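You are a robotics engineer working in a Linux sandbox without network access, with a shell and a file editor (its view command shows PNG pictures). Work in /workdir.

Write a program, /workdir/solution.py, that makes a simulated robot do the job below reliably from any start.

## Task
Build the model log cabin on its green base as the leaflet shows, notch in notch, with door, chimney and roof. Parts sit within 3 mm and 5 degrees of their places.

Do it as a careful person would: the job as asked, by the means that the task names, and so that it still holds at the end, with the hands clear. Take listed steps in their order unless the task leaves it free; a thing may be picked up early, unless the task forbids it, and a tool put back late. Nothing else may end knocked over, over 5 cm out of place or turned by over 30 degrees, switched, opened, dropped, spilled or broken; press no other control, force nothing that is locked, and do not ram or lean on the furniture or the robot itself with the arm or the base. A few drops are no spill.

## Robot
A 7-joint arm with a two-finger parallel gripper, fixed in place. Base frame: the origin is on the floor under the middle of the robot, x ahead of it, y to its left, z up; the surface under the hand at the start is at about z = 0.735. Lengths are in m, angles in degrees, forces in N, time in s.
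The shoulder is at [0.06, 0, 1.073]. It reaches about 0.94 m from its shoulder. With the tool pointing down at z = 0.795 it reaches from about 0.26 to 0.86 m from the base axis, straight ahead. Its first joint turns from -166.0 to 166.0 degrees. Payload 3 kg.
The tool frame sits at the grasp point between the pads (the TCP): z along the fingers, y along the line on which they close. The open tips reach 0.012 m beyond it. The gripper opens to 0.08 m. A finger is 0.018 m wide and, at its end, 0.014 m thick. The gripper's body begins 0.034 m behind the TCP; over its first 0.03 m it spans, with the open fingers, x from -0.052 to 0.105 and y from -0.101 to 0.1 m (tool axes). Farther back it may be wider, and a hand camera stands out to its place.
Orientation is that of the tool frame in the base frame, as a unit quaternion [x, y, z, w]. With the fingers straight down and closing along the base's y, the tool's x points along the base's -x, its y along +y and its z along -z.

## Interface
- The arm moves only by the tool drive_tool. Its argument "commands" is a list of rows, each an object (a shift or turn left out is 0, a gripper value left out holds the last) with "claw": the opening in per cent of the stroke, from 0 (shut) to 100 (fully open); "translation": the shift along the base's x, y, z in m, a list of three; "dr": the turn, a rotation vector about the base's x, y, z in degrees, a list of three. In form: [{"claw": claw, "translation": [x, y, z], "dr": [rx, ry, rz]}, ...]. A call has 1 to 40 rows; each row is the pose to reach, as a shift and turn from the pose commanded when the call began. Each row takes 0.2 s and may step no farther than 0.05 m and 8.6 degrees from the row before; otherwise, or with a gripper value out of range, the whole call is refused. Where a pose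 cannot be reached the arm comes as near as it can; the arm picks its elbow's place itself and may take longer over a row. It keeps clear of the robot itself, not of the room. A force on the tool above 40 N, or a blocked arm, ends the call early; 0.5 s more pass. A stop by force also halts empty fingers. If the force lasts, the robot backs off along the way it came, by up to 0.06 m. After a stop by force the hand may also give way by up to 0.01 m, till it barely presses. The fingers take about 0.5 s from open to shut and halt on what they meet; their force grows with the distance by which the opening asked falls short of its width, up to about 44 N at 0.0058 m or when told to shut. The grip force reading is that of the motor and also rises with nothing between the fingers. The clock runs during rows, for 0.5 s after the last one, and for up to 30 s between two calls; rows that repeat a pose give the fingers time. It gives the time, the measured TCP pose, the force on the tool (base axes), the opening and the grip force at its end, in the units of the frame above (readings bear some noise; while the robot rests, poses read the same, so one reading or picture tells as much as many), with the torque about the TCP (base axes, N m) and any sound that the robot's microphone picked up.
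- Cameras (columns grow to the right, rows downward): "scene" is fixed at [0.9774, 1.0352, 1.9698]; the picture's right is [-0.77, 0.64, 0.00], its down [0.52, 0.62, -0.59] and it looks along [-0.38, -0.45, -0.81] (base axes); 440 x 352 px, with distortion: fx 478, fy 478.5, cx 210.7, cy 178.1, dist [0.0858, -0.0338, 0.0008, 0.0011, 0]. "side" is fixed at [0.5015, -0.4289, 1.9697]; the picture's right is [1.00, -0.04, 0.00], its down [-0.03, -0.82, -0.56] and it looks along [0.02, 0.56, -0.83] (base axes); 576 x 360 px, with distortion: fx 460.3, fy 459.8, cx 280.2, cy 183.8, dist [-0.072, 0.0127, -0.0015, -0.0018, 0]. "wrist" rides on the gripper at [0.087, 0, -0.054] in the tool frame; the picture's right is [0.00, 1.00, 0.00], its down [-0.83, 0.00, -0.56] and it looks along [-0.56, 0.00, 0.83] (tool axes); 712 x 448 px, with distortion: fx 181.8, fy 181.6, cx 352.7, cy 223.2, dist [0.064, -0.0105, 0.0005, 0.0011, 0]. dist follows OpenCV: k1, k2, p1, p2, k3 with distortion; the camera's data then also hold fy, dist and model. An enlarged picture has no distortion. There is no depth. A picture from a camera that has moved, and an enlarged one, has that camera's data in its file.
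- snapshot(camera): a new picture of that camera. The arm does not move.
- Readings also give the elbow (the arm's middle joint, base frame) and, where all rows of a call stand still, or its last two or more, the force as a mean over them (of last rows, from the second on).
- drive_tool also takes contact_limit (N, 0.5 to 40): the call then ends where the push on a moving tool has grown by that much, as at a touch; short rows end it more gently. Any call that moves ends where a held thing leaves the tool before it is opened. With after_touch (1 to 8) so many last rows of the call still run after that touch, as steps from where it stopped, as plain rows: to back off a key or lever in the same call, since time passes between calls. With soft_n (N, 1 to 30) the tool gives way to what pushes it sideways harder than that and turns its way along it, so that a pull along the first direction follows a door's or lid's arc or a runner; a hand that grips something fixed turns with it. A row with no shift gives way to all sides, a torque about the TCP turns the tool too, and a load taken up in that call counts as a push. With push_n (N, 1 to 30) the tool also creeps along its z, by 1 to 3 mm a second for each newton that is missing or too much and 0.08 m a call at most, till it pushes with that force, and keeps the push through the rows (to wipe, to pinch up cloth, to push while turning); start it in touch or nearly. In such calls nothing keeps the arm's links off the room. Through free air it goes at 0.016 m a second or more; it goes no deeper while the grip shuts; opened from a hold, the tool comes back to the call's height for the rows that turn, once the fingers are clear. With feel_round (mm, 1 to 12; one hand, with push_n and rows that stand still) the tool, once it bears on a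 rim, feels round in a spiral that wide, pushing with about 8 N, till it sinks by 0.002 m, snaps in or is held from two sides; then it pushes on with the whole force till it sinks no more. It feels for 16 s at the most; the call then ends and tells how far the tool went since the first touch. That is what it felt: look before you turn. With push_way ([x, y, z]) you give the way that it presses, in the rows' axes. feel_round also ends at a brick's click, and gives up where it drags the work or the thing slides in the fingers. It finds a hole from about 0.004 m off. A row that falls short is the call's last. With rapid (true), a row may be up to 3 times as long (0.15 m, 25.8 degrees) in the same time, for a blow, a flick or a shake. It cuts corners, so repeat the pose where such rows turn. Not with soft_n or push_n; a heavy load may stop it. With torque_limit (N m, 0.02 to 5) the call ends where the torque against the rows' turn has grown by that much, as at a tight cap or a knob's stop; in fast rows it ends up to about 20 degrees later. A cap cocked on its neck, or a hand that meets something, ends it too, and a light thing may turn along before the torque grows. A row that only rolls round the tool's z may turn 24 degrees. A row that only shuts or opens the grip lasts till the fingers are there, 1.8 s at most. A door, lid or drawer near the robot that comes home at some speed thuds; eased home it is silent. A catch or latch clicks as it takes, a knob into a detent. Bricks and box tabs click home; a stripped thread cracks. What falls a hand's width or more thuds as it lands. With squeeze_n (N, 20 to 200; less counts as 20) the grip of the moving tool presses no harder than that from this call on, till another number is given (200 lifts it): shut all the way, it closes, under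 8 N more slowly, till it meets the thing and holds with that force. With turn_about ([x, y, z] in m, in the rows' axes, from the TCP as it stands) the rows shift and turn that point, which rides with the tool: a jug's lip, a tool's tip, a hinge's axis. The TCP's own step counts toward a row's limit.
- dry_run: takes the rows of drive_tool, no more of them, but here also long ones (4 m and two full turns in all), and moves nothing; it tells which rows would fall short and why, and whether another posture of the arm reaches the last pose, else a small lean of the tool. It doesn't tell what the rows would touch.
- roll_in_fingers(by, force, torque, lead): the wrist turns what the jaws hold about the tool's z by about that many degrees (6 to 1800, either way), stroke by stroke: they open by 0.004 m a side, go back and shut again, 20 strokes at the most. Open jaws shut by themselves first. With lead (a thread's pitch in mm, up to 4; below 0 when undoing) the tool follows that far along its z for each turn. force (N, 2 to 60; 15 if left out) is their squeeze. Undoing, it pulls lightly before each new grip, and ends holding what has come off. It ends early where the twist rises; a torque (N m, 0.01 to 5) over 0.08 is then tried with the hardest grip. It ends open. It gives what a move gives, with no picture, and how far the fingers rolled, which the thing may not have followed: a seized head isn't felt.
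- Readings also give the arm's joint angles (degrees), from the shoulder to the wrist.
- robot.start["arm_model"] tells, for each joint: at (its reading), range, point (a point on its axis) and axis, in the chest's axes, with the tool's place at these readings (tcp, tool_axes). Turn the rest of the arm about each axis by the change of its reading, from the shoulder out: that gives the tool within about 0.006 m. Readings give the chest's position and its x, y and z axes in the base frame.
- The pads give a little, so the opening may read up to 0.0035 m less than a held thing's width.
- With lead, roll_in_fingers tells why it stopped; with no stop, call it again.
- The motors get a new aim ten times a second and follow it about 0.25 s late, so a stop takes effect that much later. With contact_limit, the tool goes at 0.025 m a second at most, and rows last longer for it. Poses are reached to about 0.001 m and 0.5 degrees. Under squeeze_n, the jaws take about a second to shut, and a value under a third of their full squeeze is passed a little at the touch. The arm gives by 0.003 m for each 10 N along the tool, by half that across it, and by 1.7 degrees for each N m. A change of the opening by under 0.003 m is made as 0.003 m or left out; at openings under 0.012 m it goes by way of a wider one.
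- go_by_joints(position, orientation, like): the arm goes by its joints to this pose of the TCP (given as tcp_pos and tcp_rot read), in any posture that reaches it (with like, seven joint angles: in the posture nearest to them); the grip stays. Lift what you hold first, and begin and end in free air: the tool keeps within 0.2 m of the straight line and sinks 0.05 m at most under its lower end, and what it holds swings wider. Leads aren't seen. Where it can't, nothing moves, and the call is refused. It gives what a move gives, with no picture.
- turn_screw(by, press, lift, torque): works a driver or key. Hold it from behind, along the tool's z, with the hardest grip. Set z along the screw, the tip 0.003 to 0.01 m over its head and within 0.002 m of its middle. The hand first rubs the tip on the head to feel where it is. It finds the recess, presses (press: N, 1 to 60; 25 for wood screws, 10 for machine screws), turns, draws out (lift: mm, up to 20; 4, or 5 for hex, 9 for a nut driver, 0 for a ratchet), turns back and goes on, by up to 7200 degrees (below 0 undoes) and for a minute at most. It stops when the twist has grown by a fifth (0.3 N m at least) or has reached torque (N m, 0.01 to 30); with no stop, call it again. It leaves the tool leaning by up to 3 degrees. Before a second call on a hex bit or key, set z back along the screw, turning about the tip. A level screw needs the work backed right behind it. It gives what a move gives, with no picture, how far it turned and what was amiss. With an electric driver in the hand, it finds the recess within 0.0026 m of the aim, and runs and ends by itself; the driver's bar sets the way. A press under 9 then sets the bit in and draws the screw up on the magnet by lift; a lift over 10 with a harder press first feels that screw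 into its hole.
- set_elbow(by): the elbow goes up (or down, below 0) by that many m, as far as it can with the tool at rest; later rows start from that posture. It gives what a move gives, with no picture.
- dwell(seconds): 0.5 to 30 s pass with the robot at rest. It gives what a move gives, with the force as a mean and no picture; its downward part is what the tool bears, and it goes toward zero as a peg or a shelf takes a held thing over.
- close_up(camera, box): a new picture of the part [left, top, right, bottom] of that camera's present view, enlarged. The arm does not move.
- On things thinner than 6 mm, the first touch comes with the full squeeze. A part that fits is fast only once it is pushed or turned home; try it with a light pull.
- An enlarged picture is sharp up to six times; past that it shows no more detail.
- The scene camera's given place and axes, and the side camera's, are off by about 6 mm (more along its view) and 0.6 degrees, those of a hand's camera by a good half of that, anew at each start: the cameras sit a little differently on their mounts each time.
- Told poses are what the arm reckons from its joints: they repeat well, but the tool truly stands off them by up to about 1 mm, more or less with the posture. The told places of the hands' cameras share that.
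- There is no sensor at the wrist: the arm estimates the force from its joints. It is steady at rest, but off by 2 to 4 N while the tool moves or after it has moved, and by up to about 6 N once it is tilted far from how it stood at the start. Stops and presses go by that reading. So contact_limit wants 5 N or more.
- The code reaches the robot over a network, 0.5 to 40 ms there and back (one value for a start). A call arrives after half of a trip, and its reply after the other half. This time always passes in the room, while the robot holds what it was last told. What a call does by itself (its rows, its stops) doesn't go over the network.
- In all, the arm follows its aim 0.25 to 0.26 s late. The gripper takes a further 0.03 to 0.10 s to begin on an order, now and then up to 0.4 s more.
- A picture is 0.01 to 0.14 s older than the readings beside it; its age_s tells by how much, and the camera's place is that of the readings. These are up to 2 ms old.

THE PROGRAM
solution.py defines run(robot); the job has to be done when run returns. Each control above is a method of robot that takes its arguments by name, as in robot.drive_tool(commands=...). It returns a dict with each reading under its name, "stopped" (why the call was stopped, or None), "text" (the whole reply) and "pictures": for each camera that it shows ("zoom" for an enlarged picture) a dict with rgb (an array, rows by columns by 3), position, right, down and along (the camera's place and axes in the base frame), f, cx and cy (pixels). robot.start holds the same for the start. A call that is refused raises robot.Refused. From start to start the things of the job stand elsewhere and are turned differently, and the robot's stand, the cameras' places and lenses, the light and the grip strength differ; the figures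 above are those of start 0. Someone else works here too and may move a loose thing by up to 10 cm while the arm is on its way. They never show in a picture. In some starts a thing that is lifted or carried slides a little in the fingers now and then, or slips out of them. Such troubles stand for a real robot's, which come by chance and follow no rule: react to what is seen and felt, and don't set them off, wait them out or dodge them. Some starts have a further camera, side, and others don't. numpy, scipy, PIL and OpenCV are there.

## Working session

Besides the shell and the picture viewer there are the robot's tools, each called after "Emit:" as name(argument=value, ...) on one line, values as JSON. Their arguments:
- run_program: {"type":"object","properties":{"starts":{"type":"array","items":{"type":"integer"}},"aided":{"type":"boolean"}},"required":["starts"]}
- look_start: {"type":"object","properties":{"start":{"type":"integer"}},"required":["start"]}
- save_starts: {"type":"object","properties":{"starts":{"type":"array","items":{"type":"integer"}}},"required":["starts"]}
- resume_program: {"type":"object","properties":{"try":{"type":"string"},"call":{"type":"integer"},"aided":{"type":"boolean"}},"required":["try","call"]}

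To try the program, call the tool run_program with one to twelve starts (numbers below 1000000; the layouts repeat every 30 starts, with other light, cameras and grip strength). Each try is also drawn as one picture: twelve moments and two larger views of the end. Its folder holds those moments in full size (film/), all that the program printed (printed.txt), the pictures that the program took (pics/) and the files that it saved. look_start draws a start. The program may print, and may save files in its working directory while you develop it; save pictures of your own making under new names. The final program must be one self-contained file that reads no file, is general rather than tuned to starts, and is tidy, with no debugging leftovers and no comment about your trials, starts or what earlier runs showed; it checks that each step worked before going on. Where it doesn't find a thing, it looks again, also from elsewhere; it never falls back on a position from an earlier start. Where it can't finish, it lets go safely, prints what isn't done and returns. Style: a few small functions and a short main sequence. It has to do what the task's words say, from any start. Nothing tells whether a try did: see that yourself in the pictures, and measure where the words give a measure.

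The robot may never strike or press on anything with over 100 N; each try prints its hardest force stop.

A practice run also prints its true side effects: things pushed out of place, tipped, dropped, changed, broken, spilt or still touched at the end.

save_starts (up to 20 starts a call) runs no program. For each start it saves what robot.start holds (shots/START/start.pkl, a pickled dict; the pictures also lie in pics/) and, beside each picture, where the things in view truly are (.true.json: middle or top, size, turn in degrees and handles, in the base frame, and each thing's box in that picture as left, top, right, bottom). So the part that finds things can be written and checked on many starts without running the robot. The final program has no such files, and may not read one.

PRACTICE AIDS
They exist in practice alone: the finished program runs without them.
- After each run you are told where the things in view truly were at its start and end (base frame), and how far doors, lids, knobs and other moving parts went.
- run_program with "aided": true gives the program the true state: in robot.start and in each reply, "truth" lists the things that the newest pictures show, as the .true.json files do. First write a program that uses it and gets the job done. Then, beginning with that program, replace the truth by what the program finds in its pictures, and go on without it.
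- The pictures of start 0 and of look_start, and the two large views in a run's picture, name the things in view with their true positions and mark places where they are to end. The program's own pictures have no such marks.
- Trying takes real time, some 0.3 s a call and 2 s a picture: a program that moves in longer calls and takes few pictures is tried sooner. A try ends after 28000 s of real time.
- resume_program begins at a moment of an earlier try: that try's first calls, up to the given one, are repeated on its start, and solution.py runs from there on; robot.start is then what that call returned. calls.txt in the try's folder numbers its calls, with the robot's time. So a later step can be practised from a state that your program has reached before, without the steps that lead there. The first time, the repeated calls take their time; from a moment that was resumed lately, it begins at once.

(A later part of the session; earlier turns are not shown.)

```bash
cd /workdir && wc -l src/*.py && cat src/a_geom.py src/b_kit.py
```

```text
  194 src/a_geom.py
  112 src/b_kit.py
  244 src/c_view.py
  151 src/d_kin.py
  202 src/e_site.py
  229 src/f_plan.py
  409 src/g_job.py
   99 src/z_debug.py
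 1640 total
"""Builds the model log cabin.

Every thing is known as a solid model. The hand camera finds the models by their edges and colours. Each part
is then gripped in a way that is free of collisions at both ends, measured in the hand over its place,
lowered by feel, let go and checked.
"""
import collections
import contextlib
import functools
import itertools

import cv2
import numpy as np
from scipy.spatial import ConvexHull, cKDTree
from scipy.spatial.transform import Rotation

MM = 0.001
inv = np.linalg.inv
norm = np.linalg.norm


# ---------------------------------------------------------------- Poses and solids

def pose(at=(0, 0, 0), x=0.0, y=0.0, z=0.0):
    """A 4x4 pose: turned about x, then y, then z (degrees), and put at a point."""
    T = np.eye(4)
    T[:3, :3] = Rotation.from_euler("xyz", [x, y, z], degrees=True).as_matrix()
    T[:3, 3] = at
    return T


def shift(x=0.0, y=0.0, z=0.0):
    """A shift in mm, as a pose."""
    T = np.eye(4)
    T[:3, 3] = x * MM, y * MM, z * MM
    return T


def nudge(step):
    """The pose of a shift and a rotation vector (radians)."""
    T = np.eye(4)
    T[:3, :3] = cv2.Rodrigues(np.asarray(step[3:6], float))[0]
    T[:3, 3] = step[:3]
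    return T


def turn(A, B):
    """The rotation vector (degrees, base axes) that leads from one pose to another."""
    return Rotation.from_matrix(B[:3, :3] @ A[:3, :3].T).as_rotvec(degrees=True)


def near(A, B, distance, angle):
    """Whether two poses agree within so many mm and degrees."""
    return norm((A - B)[:3, 3]) < distance * MM and norm(turn(A, B)) < angle


def apply(T, points):
    return points @ T[:3, :3].T + T[:3, 3]


def unit(v):
    return v / np.maximum(norm(v, axis=-1, keepdims=True), 1e-12)


def block(x, y, z):
    """The corners of a box given by its spans in mm."""
    return np.array(list(itertools.product(x, y, z))) * MM


def bevelled(x, y, z, width, height):
    """A box whose edges at the second z are bevelled."""
    narrow = [np.add(span, (width, -width)) for span in (x, y)]
    return np.vstack([block(x, y, (z[0], z[1] - height * np.sign(z[1] - z[0]))), block(*narrow, z[1:])])


def slab(outline, thickness):
    """An outline of (x, z) in mm, drawn out along y."""
    return np.array([(x, y, z) for x, z in outline for y in (-thickness / 2, thickness / 2)]) * MM


def rod(x, radius, z):
    """A round piece along x, cut flat to the span z."""
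    lo, hi = np.arcsin(np.clip(np.array(z) / radius, -1, 1))
    angles = np.linspace(lo, hi, 1 + round((hi - lo) / np.pi * 12))
    return np.array([(end, side * radius * np.cos(a), radius * np.sin(a))
                     for end in x for side in (-1, 1) for a in angles]) * MM


def notched(half, radius, notch, width, cut, rest=(-99, 99)):
    """A log along x with notches at +-notch, where only the span of z named by cut is left."""
    ends = [-half, -notch - width / 2, -notch + width / 2, notch - width / 2, notch + width / 2, half]
    return [rod(ends[i:i + 2], radius, cut if i % 2 else rest) for i in range(5)]


def moved(T, solids):
    return [apply(T, corners) for corners in solids]


def mirrored(*solids):
    """The solids and their copies half a turn about z."""
    return [*solids, *moved(pose(z=180), solids)]


class Shape:
    """A union of convex solids, given as lists of corner points under the names of their paints."""

    def __init__(self, **paints):
        self.paints, self.planes, samples, names = paints, [], [], []
        for name, solids in paints.items():
            hulls = [ConvexHull(corners) for corners in solids]
            planes = [np.unique(h.equations.round(7), axis=0) for h in hulls]
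            samples.append(self.bare(np.vstack([self.edge_samples(h) for h in hulls]), planes))
            names += [name] * len(samples[-1])
            self.planes += planes
        self.point, self.tangent, self.n1, self.n2 = np.vstack(samples).transpose(1, 0, 2)
        self.paint = np.array([list(PAINTS).index(name) for name in names])
        self.sharp = np.sum(self.n1 * self.n2, axis=1) < 0.9
        self.inner = self.point - 3 * MM * unit(self.n1 + self.n2)
        self.corners = np.vstack([corners for solids in paints.values() for corners in solids])
        self.low, self.high = self.corners.min(0), self.corners.max(0)
        self.middle, self.radius = (self.low + self.high) / 2, norm(self.high - self.low) / 2

    @staticmethod
    def edge_samples(hull):
        """Rows of (point, tangent, the two faces' normals) along the edges of a hull."""
        rows = []
        for i, (triangle, neighbours) in enumerate(zip(hull.simplices, hull.neighbors)):
            for k, j in enumerate(neighbours):
                n1, n2 = hull.equations[[i, j], :3]
                a, b = hull.points[np.delete(triangle, k)]
                if i < j and n1 @ n2 < 0.9999:
                    count = int(norm(b - a) / (2.5 * MM)) + 1
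                    along = a + (b - a) * (np.arange(count)[:, None] + 0.5) / count
                    rows.append(np.stack(np.broadcast_arrays(along, unit(b - a), n1, n2), axis=1))
        return np.vstack(rows)

    def bare(self, edges, planes):
        """The samples that are still edges, outer or inner ones, when the solids are joined."""
        point, _, n1, n2 = edges.transpose(1, 0, 2)
        out, side = 0.2 * MM * unit(n1 + n2), 0.2 * MM * unit(n1 - n2)
        first, second, both = (self.distance(point + probe, planes) > 0
                               for probe in (0.35 * out + side, 0.35 * out - side, 2 * out))
        edges[~first, 2] *= -1
        edges[~second, 3] *= -1
        return edges[first & second | (first ^ second) & ~both]

    def distance(self, points, planes=None):
        """About how far points (in the shape's frame) lie outside it; below 0 inside."""
        return np.min([(points @ p[:, :3].T + p[:, 3]).max(-1) for p in planes or self.planes], axis=0)

    def hides(self, points, eye):
        """Which points (in the shape's frame) it hides from the eye."""
        hidden = np.zeros(len(points), bool)
        for p in self.planes:
            outside = points @ p[:, :3].T + p[:, 3] + 0.15 * MM
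            slope = (eye - points) @ p[:, :3].T + 1e-12
            cut = -outside / slope
            hidden |= np.where(slope < 0, cut, 0).max(1).clip(0) < np.where(slope > 0, cut, 1).min(1).clip(None, 1)
        return hidden

    def outline(self, eye):
        """Indices of the edge samples that show from the eye (in the shape's frame)."""
        facing1, facing2 = (np.sum(n * (eye - self.point), axis=1) > 0 for n in (self.n1, self.n2))
        index = np.flatnonzero((facing1 ^ facing2) | (facing1 & self.sharp))
        return index[~self.hides(self.point[index], eye)]


def touches(a, A, b, B, margin):
    """Whether shape a at pose A comes within the margin of shape b at pose B."""
    if norm(apply(A, a.middle) - apply(B, b.middle)) > a.radius + b.radius + margin:
        return False
    for one, other, T in ((a, b, inv(B) @ A), (b, a, inv(A) @ B)):
        points = apply(T, one.point)
        points = points[np.all((points > other.low - margin) & (points < other.high + margin), axis=1)]
        if len(points) and other.distance(points).min() < margin:
            return True
    return False


def resting(shape, T):
    """The shape turned as by T, with its middle over the origin and its lowest point at z = 0."""
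    return pose(-np.r_[apply(T, shape.middle)[:2], apply(T, shape.corners)[:, 2].min()]) @ T


# How well a Lab colour suits each paint: 0 or less not at all, 1 or more fully.
PAINTS = {
    "log": lambda L, a, b: np.minimum((a - 4) / 10, (b - 0.6 * a) / 6),
    "red": lambda L, a, b: np.minimum((a - 10) / 10, (1.3 * a - b) / 6),
    "green": lambda L, a, b: (-a - 3) / 6,
    "pale": lambda L, a, b: (b - 2) / 8,
    "grey": lambda L, a, b: (24 - np.hypot(a, b)) / 10,
    "paper": lambda L, a, b: (28 - np.hypot(a, b)) / 8,
    "any": lambda L, a, b: np.ones_like(a),
}


# ---------------------------------------------------------------- The kit (mm)

def socket(x, y, height):
    """A rim with a lead-in round an opening of the given half sizes."""
    def wall(inner, length):
        outline = [(0, 0), (4.3, 0), (4.3, height), (1.5, height), (0, height - 1.5)]
        return slab([(inner + u, z) for u, z in outline], 2 * length + 8.6)
    return mirrored(wall(x, y), apply(pose(z=90), wall(y, x)))


@functools.cache
def fingers(gap):
    """The fingers in the tool's frame, opened by that many mm."""
    g = gap / 2
    return Shape(any=mirrored(
        block((-9, 9), (g, g + 14), (-5.6, 12)), block((-10.5, 10.5), (g + 13, g + 26), (-34, -22)),
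        np.vstack([block((-9, 9), (g + 8, g + 15), [-5.6]), block((-10.5, 10.5), (g + 17, g + 26), [-22])])))


PALM = Shape(any=[np.vstack([block((-19, 19), (-101, 101), [-33]), block((-24, 24), (-106, 106), [-43]),
                             block((-34, 34), (-106, 106), (-75, -107))]),
                  block((-56, -29), (-17, 17), (-87, -42)), block((-48, 48), (-48, 48), (-170, -105))])
CAMERA = Shape(any=[block((70, 118), (-20, 20), (-90, -45)), block((30, 80), (-10, 10), (-107, -68))])
BASE = Shape(
    green=[bevelled((-105.3, 132.4), (-92, 92), (-18, 0), 1.6, 3.5)],
    log=mirrored(*moved(shift(x=60) @ pose(z=90), notched(75, 12, 45, 25.3, (0, 6), (0, 99)))),
    grey=moved(shift(y=-67.1), socket(20.5, 4.5, 10)) + moved(shift(x=107.2), socket(15.5, 18.5, 12)))
MAT = Shape(grey=[block((-438, 438), (-148, 148), (0, 9)), *moved(shift(-392.5, 101.5, 9), socket(20.5, 4.5, 10))])
APRON = Shape(any=[block((-441, 441), (-151, 151), (0, 9))])
TABLE_TOP = Shape(any=[block((-605, 605), (-200, 500), (-9, 200))])
LEAFLET = Shape(paper=moved(shift(z=9) @ pose(x=-30), [block((-210, 210), (0, 1), (0, 297))]))
EASEL = Shape(any=moved(pose(z=90), [slab([(-10, 0), (147, 272), (155, 272), (200, 0)], 430)]))
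LONG = Shape(log=notched(90, 12, 60, 25.4, (-6, 6)))
SHORT = Shape(log=notched(75, 12, 45, 25.4, (-6, 6)))
RIDGE = Shape(log=notched(85, 7.9, 60, 15.3, (-4.1, 4.1)))
GABLE = Shape(
    log=notched(83, 11.8, 45, 25.4, (-6, 99)),
    pale=mirrored(slab([(8.6, 5), (75.3, 5), (75.3, 14.3), (8.6, 51.2)], 14.5),
                  slab([(75.3, 5), (83, 5), (83, 19.7), (77.8, 19.7), (75.3, 14.3)], 14.5),
                  block((0, 8.6), (-7.25, 7.25), (5, 43.3))),
    any=[block((-9, 9), (-7.5, 7.5), (18.3, 36.6))])
PANEL = Shape(
    green=[block((-82.5, 82.5), (-35, 35), (0, 4.8))],
    log=[bevelled((-70, 70), (-6, 6), (4.8, 17.8), 2, 2)],
    any=mirrored(bevelled((41, 51), (-20, 20), (0, -6.2), 2.5, 3)))
DOOR = Shape(red=[block((-20, 20), (-4, 4), (0, 58))], any=[block((-10.3, 10.3), (-4.3, 4.3), (35.8, 50.2))])
CHIMNEY = Shape(grey=[block((-15, 15), (-18, 18), (0, 121.6)), block((-17, 17), (-20, 20), (121.6, 129))],
                any=[block((-9, 9), (-12, 12), (128, 129.2))])

NAMES = {LONG: "long log", SHORT: "short log", RIDGE: "ridge pole", GABLE: "gable", PANEL: "roof panel",
         DOOR: "door", CHIMNEY: "chimney"}
LOGS = LONG, SHORT, RIDGE
UPRIGHT, CROSSWISE = np.eye(4), pose(z=90)
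SURFACE, HIGH = 0.735, 0.37
TABLE = -27
COURSE = 12.3
HOVER, LIFT = 60, 40

# The leaflet's steps: each part with its seat, measured from the middle of the cabin on top of the base.
STEPS = [
    *[(LONG, shift(y=45 * side, z=course * COURSE)) if course % 2 else
      (SHORT, shift(x=60 * side, z=course * COURSE) @ CROSSWISE) for course in range(1, 6) for side in (1, -1)],
    (CHIMNEY, shift(x=107.2)), (DOOR, shift(y=-67.1)),
    *[(GABLE, shift(x=60 * side, z=6 * COURSE) @ CROSSWISE) for side in (1, -1)],
    (RIDGE, shift(z=6 * COURSE + 47.4)),
    *[(PANEL, pose(z=side) @ shift(y=-44.2, z=6 * COURSE + 31.5) @ pose(x=28.95)) for side in (180, 0)]]


@functools.cache
def cabin(steps):
    """The base with the parts of these steps, as one shape."""
    paints = collections.defaultdict(list)
    for shape, seat in [(BASE, UPRIGHT), *[STEPS[step] for step in steps]]:
        for name, solids in shape.paints.items():
            paints[name] += moved(seat, solids)
    return Shape(**paints)


def log_pinches(width, *offsets):
    return [(shift(x=x * side) @ pose(x=roll), width, x / 65)
            for x in offsets for side in (1, -1)[:1 + bool(x)] for roll in range(0, 180, 5)]


def end_pinches(x):
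    """Pinches of a log's end piece, with one finger in the notch."""
    return [(pose(x=roll) @ shift(x=x * side, z=11.7) @ CROSSWISE, 17.3, 3) for side in (1, -1) for roll in (0, 180)]


# Where each part can be pinched: the middle between the pads, with y as the line of closing, the width
# and how unsure the hold is.
PINCHES = {
    LONG: log_pinches(23, 0, 18, 36.6, 46, 75, 83) + end_pinches(81.35),
    SHORT: log_pinches(23, 0, 20, 31, 68) + end_pinches(66.35),
    RIDGE: log_pinches(15, 0, 20, 38, 50, 79),
    GABLE: [(shift(x=x, z=31 - abs(x) / 6), 14.5, abs(x) / 65) for x in (0, 20, -20, 36, -36, 46, -46)]
    + [(shift(x * side, y, top / 2 - 5.9) @ pose(x=90), top + 11.8, 1 + x / 130 + abs(y) / 6)
       for x, top in ((8.6, 51.2), (78, 19.7)) for side in (1, -1) for y in (0, 3, -3)],
    PANEL: [(shift(x=x, z=15), 12, abs(x) / 65) for x in (0, 25, -25, 50, -50)],
    DOOR: [(shift(y=y, z=48) @ CROSSWISE, 40, abs(y) / 65) for y in (0, 4, -4, 9.5, -9.5)]
    + [(shift(x=x, z=48), 8, 1) for x in (10, -10)],
    CHIMNEY: [(shift(z=z) @ way, width, (105 - z) / 65)
              for z in (105, 65) for way, width in ((UPRIGHT, 36), (CROSSWISE, 30))]}

# How far the tool may lean from upright to take or set a part, in degrees.
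LEANS = {shape: 42 if shape in LOGS else 62 for shape in NAMES} | {GABLE: 92}

# The ways in which parts can rest on the table, the best to set them down in first.
RESTS = {shape: [UPRIGHT] for shape in NAMES} | {
    DOOR: [UPRIGHT, pose(x=90), pose(y=90)], CHIMNEY: [UPRIGHT, pose(x=90), pose(y=90)],
    GABLE: [pose(y=90), pose(x=96), UPRIGHT]}
```

```bash
cd /workdir && cat src/c_view.py src/d_kin.py
```

```text
# ---------------------------------------------------------------- Seeing

def edge_tensor(lab):
    """For each pixel the squared colour gradient, as a vector of twice its angle."""
    gx, gy = (cv2.Scharr(lab, cv2.CV_32F, dx, 1 - dx) / 32 for dx in (1, 0))
    return np.dstack([(gx * gx - gy * gy).sum(2), 2 * (gx * gy).sum(2)])


def paint_fits(lab):
    return np.clip([suits(*np.moveaxis(lab, -1, 0)) for suits in PAINTS.values()], 0, 1)


def sample(image, pixels):
    pixels = pixels.astype(np.float32)
    return cv2.remap(image, pixels[..., 0], pixels[..., 1], cv2.INTER_CUBIC, borderMode=cv2.BORDER_REPLICATE)


def camera_pose(picture):
    T = np.eye(4)
    T[:3] = np.column_stack([picture[key] for key in ("right", "down", "along", "position")])
    return T


class View:
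    """An enlarged (so undistorted) picture, with its camera's pose and the things that hide others in it."""

    def __init__(self, picture, mount=np.eye(4), screens=()):
        self.f, self.centre = picture["f"], np.array([picture["cx"], picture["cy"]])
        self.T, self.screens = camera_pose(picture) @ mount, list(screens)
        self.lab = cv2.cvtColor(cv2.GaussianBlur(np.float32(picture["rgb"]) / 255, (0, 0), 0.9), cv2.COLOR_RGB2Lab)
        self.tensor = edge_tensor(self.lab)

    def project(self, points):
        """Pixels and depths of points."""
        local = (points - self.T[:3, 3]) @ self.T[:3, :3]
        depth = np.maximum(local[..., 2:], 1e-3)
        return self.centre + self.f * local[..., :2] / depth, depth[..., 0]

    def holds(self, points):
        pixels = self.project(points)[0]
        return np.all((pixels > 3) & (pixels < np.array(self.lab.shape[1::-1]) - 4), axis=-1)

    def grain(self, T):
        """The size of a pixel at a pose."""
        return self.project(T[:3, 3])[1] / self.f

    def visible(self, shape, T, others=()):
        """Indices of the shape's edge samples that this view would show if it stood at T."""
        index = shape.outline(apply(inv(T), self.T[:3, 3]))
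        index = index[self.holds(apply(T, shape.point[index]))]
        for screen, at in [*self.screens, *others]:
            back = inv(at)
            index = index[~screen.hides(apply(back @ T, shape.point[index]), apply(back, self.T[:3, 3]))]
        return index

    def unexplained(self, things):
        """An image that is 0 along the edges which these things show, and 1 elsewhere."""
        image = np.ones(self.lab.shape[:2], np.float32)
        for shape, T in things:
            index = self.visible(shape, T, things)
            dashes = shape.point[index, None] + 1.3 * MM * shape.tangent[index, None] * np.array([[-1], [1]])
            cv2.polylines(image, np.int32(self.project(apply(T, dashes))[0]), False, 0, int(3 * MM / self.grain(T)) + 1)
        return image

    def edges_near(self, points, tangents, reach):
        """Searches across model edges. Gives each one's direction of search in space, and the
        offsets (m) and strengths (0 to 1) of the picture's edges that run alike."""
        pixels, depth = self.project(points)
        along = unit(self.project(points + MM * tangents)[0] - pixels)
        normal = np.column_stack([-along[:, 1], along[:, 0]])
        count = int(min(reach * self.f / np.median(depth), 80)) + 4
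        steps = np.arange(-count, count + 1)
        found = sample(self.tensor, pixels[:, None] + steps[:, None] * normal[:, None])
        nx, ny = normal.T[..., None]
        energy = found[..., 0] * (nx * nx - ny * ny) + found[..., 1] * 2 * nx * ny
        profile = np.sqrt(np.maximum(3 * energy - 2 * norm(found, axis=2), 0))
        before, peak, after = profile[:, :-2], profile[:, 1:-1], profile[:, 2:]
        strength = np.where((peak > before) & (peak >= after), peak ** 2 / (peak ** 2 + 1.5 ** 2), 0)
        offset = steps[1:-1] + np.clip((after - before) / np.maximum(2 * (2 * peak - before - after), 1e-6), -1, 1)
        best = np.argsort(-strength, axis=1)[:, :6]
        slant = -np.sum(normal * (pixels - self.centre), axis=1) / self.f
        across = np.column_stack([normal, slant]) @ self.T[:3, :3].T
        size = norm(across, axis=1, keepdims=True)
        offset = np.take_along_axis(offset, best, 1) * depth[:, None] / self.f / size
        return across / size, offset, np.take_along_axis(strength, best, 1)

    def support(self, shape, T, index):
        """How well the picture bears out each of these edge samples, from 0 to 1."""
        blur = max(0.35 * MM, self.grain(T))
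        _, offset, strength = self.edges_near(apply(T, shape.point[index]), shape.tangent[index] @ T[:3, :3].T, 3 * blur)
        return np.max(strength * np.exp(-0.5 * (offset / blur) ** 2), axis=1)


def levers(T, points, directions):
    """How far points go along their directions for a small step of the frame T."""
    directions = directions @ T[:3, :3]
    return np.hstack([directions, np.cross(apply(inv(T), points), directions)])


def best_step(rows, blur, slack, so_far):
    """The step that lays edge samples on the picture edges near them. rows: (levers, offsets, strengths)
    for each view. slack: how freely each of the step's values may go beyond the steps so far."""
    jacobian, offset, strength = (np.vstack(column) for column in zip(*rows))
    hold, step = np.diag((2 * blur / np.array(slack)) ** 2), np.zeros(len(slack))
    for _ in range(8):
        miss = offset - (jacobian @ step)[:, None]
        weight = strength * np.exp(-0.5 * (miss / blur) ** 2)
        weight /= weight.sum(1, keepdims=True) + 0.15
        step += np.linalg.solve((jacobian.T * weight.sum(1)) @ jacobian + hold,
                                jacobian.T @ (weight * miss).sum(1) - hold @ (so_far + step))
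    return step


def blurs(doubt, grain):
    """Ever finer tolerances, from the doubt about a pose down to a pixel."""
    return np.geomspace(doubt, grain, 2 + max(0, round(np.log2(doubt / grain))))


# How freely a fit may shift along and turn about the base's axes.
FREE = (0.02, 0.02, 0.02, 0.5, 0.5, 0.5)
LYING = (0.02, 0.02, 0.0005, 0.1, 0.1, 0.5)
STEADY = (0.02, 0.02, 0.002, 1e-4, 1e-4, 0.1)
LEVEL = (0.05, 0.05, 1e-6, 1e-6, 1e-6, 0.5)


def fit(shape, T, views, doubt=4 * MM, others=(), slack=FREE):
    """Moves a shape from about T till its edges lie on those in the pictures."""
    total, pivot = np.zeros(6), pose(apply(T, shape.middle))
    shown = [(view, index) for view in views if len(index := view.visible(shape, T, others))]
    for blur in blurs(doubt, max(0.25 * MM, np.mean([view.grain(T) for view in views]))) if shown else ():
        rows = []
        for view, index in shown:
            points = apply(T, shape.point[index])
            across, *edges = view.edges_near(points, shape.tangent[index] @ T[:3, :3].T, 2.5 * blur)
            rows.append((levers(pivot, points, across), *edges))
        step = best_step(rows, blur, slack, total)
        T, total = pivot @ nudge(step) @ inv(pivot) @ T, total + step
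    return T


def fit_roll(log, T, view, rolls):
    """Turns a log about its axis, by one of the rolls, till the creases in its notches lie on edges in the picture."""
    def merit(roll):
        index = view.visible(log, T @ pose(x=roll))
        index = index[abs(log.tangent[index, 0]) < 0.5]
        if len(index) < 10:
            return 0
        found, crease = view.support(log, T @ pose(x=roll), index), abs(log.tangent[index, 1]) > 0.999
        return found[crease].sum() / (crease.sum() + 10) + found.mean() - min(abs(roll), 20) / 400
    return T @ pose(x=max(rolls, key=merit))


def balance(tangents):
    """Weights that let the few edges across a thing count about as much as the many along it."""
    weights = np.sum((tangents @ tangents.T) ** 8, axis=1) ** -0.7
    return weights / weights.sum()


def likeness(shape, T, views, others=()):
    """How well the pictures bear out the edges and paints of a shape at T, from 0 to 1."""
    total, count = 0.0, 20
    for view in views:
        index = view.visible(shape, T, others)
        if len(index) > 10:
            edges = balance(shape.tangent[index]) @ view.support(shape, T, index)
            colours = paint_fits(sample(view.lab, view.project(apply(T, shape.inner[index]))[0][None])[0])
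            total += len(index) * edges * colours[shape.paint[index], np.arange(len(index))].mean()
            count += len(index)
    return total / count


def search(view, ground, half, wanted, known=()):
    """Slides the outlines of shapes over the picture, rectified to a patch of ground with these half sizes.
    wanted: (shape, its poses at the patch's origin, how many to find). The edges of known things don't count.
    Gives (score, shape, pose) for each find."""
    cell, unexplained = 2.5 * MM, view.unexplained(known)
    rim = int(max(norm(apply(T, shape.corners)[:, :2], axis=1).max() for shape, poses, _ in wanted for T in poses) / cell) + 2
    nx, ny = (int(h / cell) for h in half)
    xs, ys = (np.arange(-2 * (n + rim), 2 * (n + rim)) * cell / 2 - cell / 4 for n in (nx, ny))

    @functools.cache
    def level(height):
        points = apply(ground, np.dstack([*np.meshgrid(xs, ys), np.full((len(ys), len(xs)), height * MM)]))
        lab, counts = (sample(image, view.project(points)[0]) for image in (view.lab, unexplained))
        tensor = edge_tensor(lab) * (counts[..., None] > 0.5)
        tensor = cv2.GaussianBlur(tensor / (norm(tensor, axis=2, keepdims=True) + 3 ** 2), (0, 0), 1.5)
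        inside = view.holds(points)
        return [cv2.resize(m * inside, None, fx=0.5, fy=0.5, interpolation=cv2.INTER_AREA)
                for m in (tensor[..., 0], tensor[..., 1], *paint_fits(lab))]

    def window(point, channel):
        i, j = np.round(point[:2] / cell).astype(int) + rim
        return level(6 * round(point[2] / (6 * MM)))[channel][j:j + 2 * ny, i:i + 2 * nx]

    found = []
    for shape, poses, count in wanted:
        best, which = np.zeros((2, 2 * ny, 2 * nx), np.float32)
        for k, T in enumerate(poses):
            index, weights = plan_outline(shape, tuple(T[2, :3].round(3)))
            tangents = shape.tangent[index] @ T[:3, :3].T
            angles = 2 * np.arctan2(tangents[:, 1], tangents[:, 0])
            edges, colours = np.zeros((2, *best.shape), np.float32)
            for point, angle, weight in zip(apply(T, shape.point[index]), angles, weights):
                cv2.scaleAdd(window(point, 0), -weight * np.cos(angle), edges, edges)
                cv2.scaleAdd(window(point, 1), -weight * np.sin(angle), edges, edges)
            for point, paint in zip(apply(T, shape.inner[index[::3]]), shape.paint[index[::3]]):
                colours += window(point, 2 + paint)
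            score = edges * (colours / len(index[::3])) ** 2
            which[score > best] = k
            np.maximum(best, score, out=best)
        peaks = np.argwhere((best == cv2.dilate(best, np.ones((15, 15)))) & (best > 0.05))
        for j, i in sorted(peaks, key=lambda peak: -best[tuple(peak)])[:count]:
            found.append((best[j, i], shape, ground @ pose(((i - nx) * cell, (j - ny) * cell, 0)) @ poses[int(which[j, i])]))
    return found


@functools.cache
def plan_outline(shape, up):
    """Some sixty edge samples that show when a shape is seen from far above, and their weights."""
    index = shape.outline(10 * np.array(up) + 0.01)
    index = index[(abs(shape.tangent[index] @ up) < 0.7) & (shape.point[index] @ up < 0.135)]
    index = np.random.default_rng(0).permutation(index)[:90]
    flat = shape.tangent[index] - np.outer(shape.tangent[index] @ up, up)
    return index, balance(unit(flat))


def calibrate(base, views):
    """Finds how the hand camera truly sits on its mount, from views of the base with the hand turned
    different ways. Gives the correction and the base's pose. Both keep the error in the base's height."""
    total, mount = np.zeros(12), np.eye(4)
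    for blur in [6 * MM, *blurs(6 * MM, 0.4 * MM)]:
        rows = []
        for view in views:
            index = view.visible(BASE, base)
            points = apply(base, BASE.point[index])
            across, *edges = view.edges_near(points, BASE.tangent[index] @ base[:3, :3].T, 2.5 * blur)
            rows.append((np.hstack([levers(base, points, across), -levers(view.T, points, across)]), *edges))
        step = best_step(rows, blur, (0.05, 0.05, 1e-6, 1e-4, 1e-4, 0.5, 0.005, 0.005, 0.005, 0.02, 0.02, 0.02), total)
        base, mount, total = base @ nudge(step[:6]), mount @ nudge(step[6:]), total + step
        for view in views:
            view.T = view.T @ nudge(step[6:])
    return mount, base


# ---------------------------------------------------------------- Moving

class Trouble(Exception):
    """A step did not work as planned. The place, if there is one, is worth a look."""

    def __init__(self, text, place=None):
        super().__init__(text)
        self.place = place


class Kinematics:
    """The arm's joints as the robot describes them at the start."""

    def __init__(self, start):
        model = start["arm_model"]
        self.zero, self.limits = np.radians(model["at"]), np.radians(model["range"]) + [0.06, -0.06]
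        self.limits[3] = 0.6, self.limits[3, 1] + 0.04
        self.points = np.array(model["point"]) + start["chest position"]
        self.axes = unit(np.array(model["axis"]))
        self.tool = pose(np.array(model["tcp"]) + start["chest position"])
        self.tool[:3, :3] = Rotation.from_matrix(np.transpose(model["tool_axes"])).as_matrix()
        self.shoulder = self.points[0]
        self.span = norm(np.diff(self.points[[1, 3, 4]], axis=0), axis=1).sum() + 0.088

    def forward(self, joints):
        """The tool's pose, and a point on and the direction of each joint's axis."""
        T, points, axes = np.eye(4), [], []
        for point, axis, angle in zip(self.points, self.axes, joints - self.zero):
            points.append(apply(T, point))
            axes.append(T[:3, :3] @ axis)
            T[:3, :3] = T[:3, :3] @ cv2.Rodrigues(axis * angle)[0]
            T[:3, 3] += points[-1] - apply(T, point)
        return T @ self.tool, np.array(points), np.array(axes)

    def bearings(self, T):
        """About where the first and the last joint stand for tool poses."""
        heading = np.arctan2(T[..., 1, 3] - self.shoulder[1], T[..., 0, 3] - self.shoulder[0])
        lowest = self.limits[6].mean() - np.pi
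        return heading, (heading - np.arctan2(-T[..., 0, 1], T[..., 1, 1]) - lowest) % (2 * np.pi) + lowest

    def solve(self, goal, joints=None):
        """Joint angles with the elbow up (or near those given) that put the tool at a pose, or None."""
        if joints is None:
            heading, twist = self.bearings(goal)
            joints = np.array([heading, 0.4, 0, 1.9, 0, 0.8, twist])
        for count in range(30):
            T, points, axes = self.forward(joints)
            miss = np.r_[goal[:3, 3] - T[:3, 3], 0.3 * cv2.Rodrigues(goal[:3, :3] @ T[:3, :3].T)[0][:, 0]]
            if norm(miss) < 0.3 * MM and count > 3:
                return joints
            J = np.hstack([np.cross(axes, T[:3, 3] - points), 0.3 * axes]).T
            back = J.T @ inv(J @ J.T + 1e-5 * np.eye(6))
            ease = -joints * [0, 0, 0.5, 0, 0.1, 0, 0] * (count < 12)
            step = back @ (miss - J @ ease) + ease
            joints = np.clip(joints + step / max(1, abs(step).max() / 0.4), *self.limits.T)
        return None


class Arm(Kinematics):
    """The robot's controls, with the last readings."""

    def __init__(self, robot):
        super().__init__(robot.start)
        self.robot, self.mount, self.load, self.width = robot, np.eye(4), None, 0
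        self.read(robot.start)
        self.lens = robot.start["pictures"]["wrist"]
        self.eye = inv(self.T) @ camera_pose(self.lens)

    def read(self, reply):
        self.T = pose(reply["tcp_pos"])
        self.T[:3, :3] = Rotation.from_quat(reply["tcp_rot"]).as_matrix()
        self.joints, self.gap = np.radians(reply["joint angles"]), reply["finger_gap"] / MM
        return reply["stopped"]

    def call(self, control, **arguments):
        """Runs a control. Gives the reason if it was stopped."""
        try:
            stopped = self.read(control(**arguments))
        except self.robot.Refused as refusal:
            raise Trouble(f"the robot refused a move: {refusal}") from None
        if self.load and (self.gap < self.width - 5 or "left the tool" in (stopped or "")):
            shape, self.load = self.load[0], None
            raise Trouble(f"the {NAMES[shape]} slipped out of the fingers")
        return stopped

    def drive(self, poses, **options):
        """Goes through poses, one in each row, and rests at the last. Gives the reason if it was stopped."""
        rows = [{"translation": (T - self.T)[:3, 3].tolist(), "dr": turn(self.T, T).tolist()} for T in [*poses, poses[-1]]]
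        return self.call(self.robot.drive_tool, commands=rows, **options)

    def reach(self, goal, stride=0.03, **options):
        """Goes straight toward a pose. Gives the reason if it was stopped."""
        way, spin = (goal - self.T)[:3, 3], np.radians(turn(self.T, goal))
        count = int(max(norm(way) / stride, norm(spin) / 0.1)) + 1
        pivot = pose(self.T[:3, 3])
        return self.drive([pivot @ nudge(np.r_[way, spin] * (k + 1) / count) @ inv(pivot) @ self.T for k in range(count)], **options)

    def move(self, goal, **options):
        """Goes straight to a pose."""
        for _ in range(2):
            if stopped := self.reach(goal, **options):
                raise Trouble(stopped)
            if near(self.T, goal, 3, 2):
                return
        raise Trouble("the arm fell short")

    def glide(self, joints):
        """Goes slowly along the way that the joints would take, so that a part that drops does not roll far.
        Gives whether it arrived."""
        goal = self.forward(joints)[0]
        count = min(int(max(norm((goal - self.T)[:3, 3]) / 0.011, norm(turn(self.T, goal)) / 4)) + 1, 39)
        if stopped := self.drive([self.forward(q)[0] for q in np.linspace(self.joints, joints, count + 1)[1:]]):
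            raise Trouble(stopped)
        return near(self.T, goal, 5, 3)

    def swing(self, joints):
        """Goes by the joints."""
        goal = self.forward(joints)[0]
        stopped = self.call(self.robot.go_by_joints, position=goal[:3, 3].tolist(), like=np.degrees(joints).tolist(),
                            orientation=Rotation.from_matrix(goal[:3, :3]).as_quat().tolist())
        if stopped:
            raise Trouble(stopped)

    def open(self, gap):
        """Drives the fingers to a gap in mm."""
        if abs(gap - self.gap) > 1:
            self.call(self.robot.drive_tool, commands=[{"claw": min(gap / 0.8, 100)}])

    def grip(self, shape, held, width):
        """Shuts the fingers on a part of that width."""
        self.open(0)
        if abs(self.gap - width) > 3:
            raise Trouble(f"the fingers missed the {NAMES[shape]}")
        self.load, self.width = (shape, held), width

    def release(self, gap):
        self.load = None
        self.open(gap)

    def look(self, points):
        """An enlarged view of the points, from the hand."""
        lens = self.lens
        local = apply(inv(self.T @ self.eye @ self.mount), points)
        flat = np.clip(local[:, :2] / np.maximum(local[:, 2:], 0.01), -1.8, 1.8)
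        pixels = flat * lens["f"] * (1 + lens["dist"][0] * np.sum(flat ** 2, axis=1, keepdims=True))
        pixels, size = pixels + (lens["cx"], lens["cy"]), np.array(lens["rgb"].shape[1::-1])
        box = np.r_[np.clip(pixels.min(0) - 12, 0, size - 40), np.clip(pixels.max(0) + 12, 39, size - 1)]
        picture = self.robot.close_up(camera="wrist", box=box.astype(int).tolist())["pictures"]["zoom"]
        return View(picture, self.mount, [(fingers(round(self.gap)), self.T), (PALM, self.T @ shift(z=-2))])
```

```bash
cd /workdir && cat src/e_site.py
```

```text
# ---------------------------------------------------------------- Knowing the table

TOPS = {MAT: 9 * MM, BASE: -TABLE * MM}


def match(shape, guesses, view, others, doubts, slack=FREE):
    """The likeness and pose of the best fit that starts from one of the guesses, with one of the doubts (mm)."""
    fits = [fit(shape, T, [view], doubt * MM, others, slack) for T in guesses for doubt in doubts]
    return max(((likeness(shape, T, [view], others), T) for T in fits), key=lambda found: found[0])


def measure(shape, guesses, view, others):
    """The likeness and pose of a part that a close view should show at one of the guesses. Where it
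    matches poorly, the part is sought round about."""
    def refined(score, found):
        if shape in LOGS and score > 0.15:
            found = fit(shape, fit_roll(shape, found, view, range(-90, 90, 5)), [view], MM, others)
            found = fit_roll(shape, found, view, range(-14, 15, 2))
            score = likeness(shape, found, [view], others)
        return score, found

    best = refined(*match(shape, guesses, view, others, (0.6, 1.5, 4)))
    if best[0] < 0.55:
        spread = np.r_[[5 * MM] * 3, 0.8 if shape in LOGS else 0.15, 0.08, 0.08]
        around = [guesses[0] @ nudge(step) for step in np.random.default_rng(0).normal(0, spread, (60, 6))]
        best = max(best, refined(*match(shape, around, view, others, [3])), key=lambda found: found[0])
    return best[0], min(twins(shape, best[1]), key=lambda T: norm(turn(T, guesses[0])))


def alike(shape, T):
    """Poses that a part seen roughly at T may truly have."""
    if shape in (DOOR, CHIMNEY) and abs(T[2, 2]) < 0.5:
        return [T, T @ pose(2 * shape.middle, x=180)]
    return [T @ pose(x=tilt) for tilt in ((0, -15, 15) if shape is PANEL else (0,))]


def twins(shape, T):
    """The poses in which a part looks just as at T."""
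    return [T @ pose(x=x, z=z) for x in (0, 180)[:1 + (shape in LOGS)] for z in (0, 180)]


@functools.cache
def resting_poses(shape):
    return [resting(shape, pose(z=angle) @ rest)
            for rest in RESTS[shape] for angle in range(0, 180 if rest is UPRIGHT else 360, 4)]


@functools.cache
def leaning_poses(shape):
    tilts = [pose(y=pitch) for pitch in (0, 12, 24, 36, 48)] if shape in LOGS else [
        pose(x=x, y=y) for x, y in ((0, 0), (20, 0), (-20, 0), (0, 20), (0, -20))]
    return [resting(shape, pose(z=angle) @ tilt @ rest) for rest in RESTS[shape] for tilt in tilts for angle in range(0, 360, 6)]


def shadow(shape, T):
    return cv2.convexHull(np.float32(apply(T, shape.corners)[:, :2] / MM))


def overlap(a, b):
    """The share of the smaller of two things that the other covers, seen from above."""
    a, b = shadow(*a), shadow(*b)
    return cv2.intersectConvexConvex(a, b)[0] / min(cv2.contourArea(a), cv2.contourArea(b))


class Site:
    """Where things stand: the base, the mat and the leaflet, the parts built in and the loose ones."""

    def __init__(self, base):
        self.base, self.fixtures, self.built, self.sightings, self.loose = base, [], (), [], []
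        self.setbacks, self.origin = 0, None

    @property
    def floor(self):
        return self.table[2, 3]

    @property
    def mat(self):
        return self.fixtures[0][1]

    @property
    def table(self):
        """A frame on the table, under the place that the base has on the mat at first."""
        return self.mat @ shift(-12, 49) if self.fixtures else self.base @ shift(z=TABLE)

    @property
    def to_do(self):
        return [step for step in range(len(STEPS)) if step not in self.built]

    @property
    def fixed(self):
        return [(BASE, self.base), *self.fixtures, *[(STEPS[step][0], self.base @ STEPS[step][1]) for step in self.built]]

    def things(self, but=None):
        return self.fixed + [part for part in self.loose if part is not but]

    def ground(self, points):
        """The height of the table, the mat or the base's plate under each point."""
        heights = np.full(len(points), self.floor)
        for shape, at in self.fixed[::-1]:
            if shape in TOPS:
                local = apply(inv(at), points)[:, :2]
                heights[np.all((local > shape.low[:2]) & (local < shape.high[:2]), axis=1)] = self.floor + TOPS[shape]
        return heights

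    def grounded(self, shape, T, view):
        """Slides a pose along the line of sight till the part rests on the ground."""
        points, ray = apply(T, shape.point), (T - view.T)[:3, 3]
        return pose(ray * np.max(self.ground(points) - points[:, 2]) / ray[2]) @ T

    def plausible(self, shape, T):
        """Whether a part could stand at T: over the table, borne by something, and not sunk in a fixed thing."""
        inner = apply(T, shape.inner[::8])
        borne = (np.min(inner[:, 2] - self.ground(inner)) < 12 * MM
                 or any(touches(shape, T, *thing, 5 * MM) for thing in self.things()))
        if not borne or TABLE_TOP.distance(apply(inv(self.mat), inner.mean(0))) > 0:
            return False
        sunk = [other.distance(apply(inv(at), inner)) < -MM for other, at in self.fixed if other is not MAT]
        return np.mean(np.any([inner[:, 2] < self.floor - 2 * MM, *sunk], axis=0)) < 0.15

    def forget(self, gone):
        self.sightings = [(score, part) for score, part in self.sightings if not gone(part)]
        self.choose()

    def weed(self):
        """Drops the sightings that are poor or were outdone."""
        self.sightings = [(score, part) for score, part in self.sightings if score > 0.33 and self.holds(part)]
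        self.choose()

    def note(self, score, shape, T):
        """Records a sighting and gives the part."""
        self.sightings.append((score, (shape, T)))
        self.choose()
        return self.sightings[-1][1]

    def parts(self, shape):
        """The loose parts of a shape; only those on the base, if there are any."""
        parts = [part for part in self.loose if part[0] is shape]
        return [part for part in parts if self.on_base(part)] or parts

    def on_base(self, part):
        return overlap(part, (BASE, self.base)) > 0.15

    def fills(self, part, seat):
        """Whether a part sits in a seat."""
        return any(near(part[1], twin, 2.5, 4) for twin in twins(part[0], self.base @ seat))

    def missing(self):
        """The kinds of parts of which too few are known."""
        return set(collections.Counter(STEPS[step][0] for step in self.to_do)
                   - collections.Counter(shape for shape, _ in self.loose))

    def vanished(self, part, view, others):
        """Whether a thing that should be in plain view does not show in its place."""
        (shape, T), others = part, [other for other in others if other is not part]
        if len(view.visible(shape, T, others)) < 0.7 * len(shape.outline(apply(inv(T), view.T[:3, 3]))):
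            return False
        score = match(shape, [T], view, others, (1, 3))[0]
        log("shows", shape, score, T, view)
        return score < 0.2

    def holds(self, part):
        return any(part is other for other in self.loose)

    def choose(self):
        """Takes the best sightings that don't share a place as the loose parts."""
        left, self.loose = [STEPS[step][0] for step in self.to_do], []
        for _, part in sorted(self.sightings, key=lambda sighting: -sighting[0]):
            if part[0] in left and all(overlap(part, other) < 0.35 for other in self.loose):
                left.remove(part[0])
                self.loose.append(part)

    def study(self, view, middle, half):
        """Searches a patch of the table (its frame and half sizes) for the parts that are still needed."""
        def settled(shape, guesses, doubt):
            return match(shape, [self.grounded(shape, T, view) for T in guesses], view, self.fixtures, [doubt], LYING)

        needed = [STEPS[step][0] for step in self.to_do]
        wanted = [(shape, resting_poses(shape), needed.count(shape) + 9) for shape in NAMES if shape in needed]
        for _, shape, T in search(view, middle @ shift(z=5), np.array(half) * MM, wanted):
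            score, T = settled(shape, alike(shape, T), 4)
            if score > 0.15 and self.plausible(shape, T):
                score, T = settled(shape, [settled(shape, alike(shape, T), 3)[1]], 2)
                leaning = 1 if shape in (*LOGS, PANEL) else abs(T[2, :3]).max() ** 6
                self.note(score * leaning * view.holds(apply(T, shape.point)).mean() ** 3, shape, T)

    def rummage(self, view, middle, half):
        """Searches a patch of the table for missing parts that lie on other things or lean against them."""
        def credible(shape, T):
            size = norm(np.ptp(view.project(apply(T, shape.corners))[0], axis=0)) * view.grain(T)
            return size > 1.1 * shape.radius and self.plausible(shape, T)

        top = max([STEPS[step][1][2, 3] / MM for step in self.built], default=0) - TABLE
        known = [(cabin(self.built), self.base), *self.loose]
        for shape in [shape for shape in NAMES if shape in self.missing()]:
            found = [match(shape, alike(shape, T), view, (), (2, 5)) for height in np.arange(9, top + 25, 20) for _, _, T
                     in search(view, middle @ shift(z=height), np.array(half) * MM, [(shape, leaning_poses(shape), 5)], known)]
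            for _, T in sorted([(score, T) for score, T in found if credible(shape, T)], key=lambda best: -best[0])[:4]:
                score, T = measure(shape, [T], view, self.fixed)
                if score > 0.4 and credible(shape, T):
                    self.note(score, shape, T)
```

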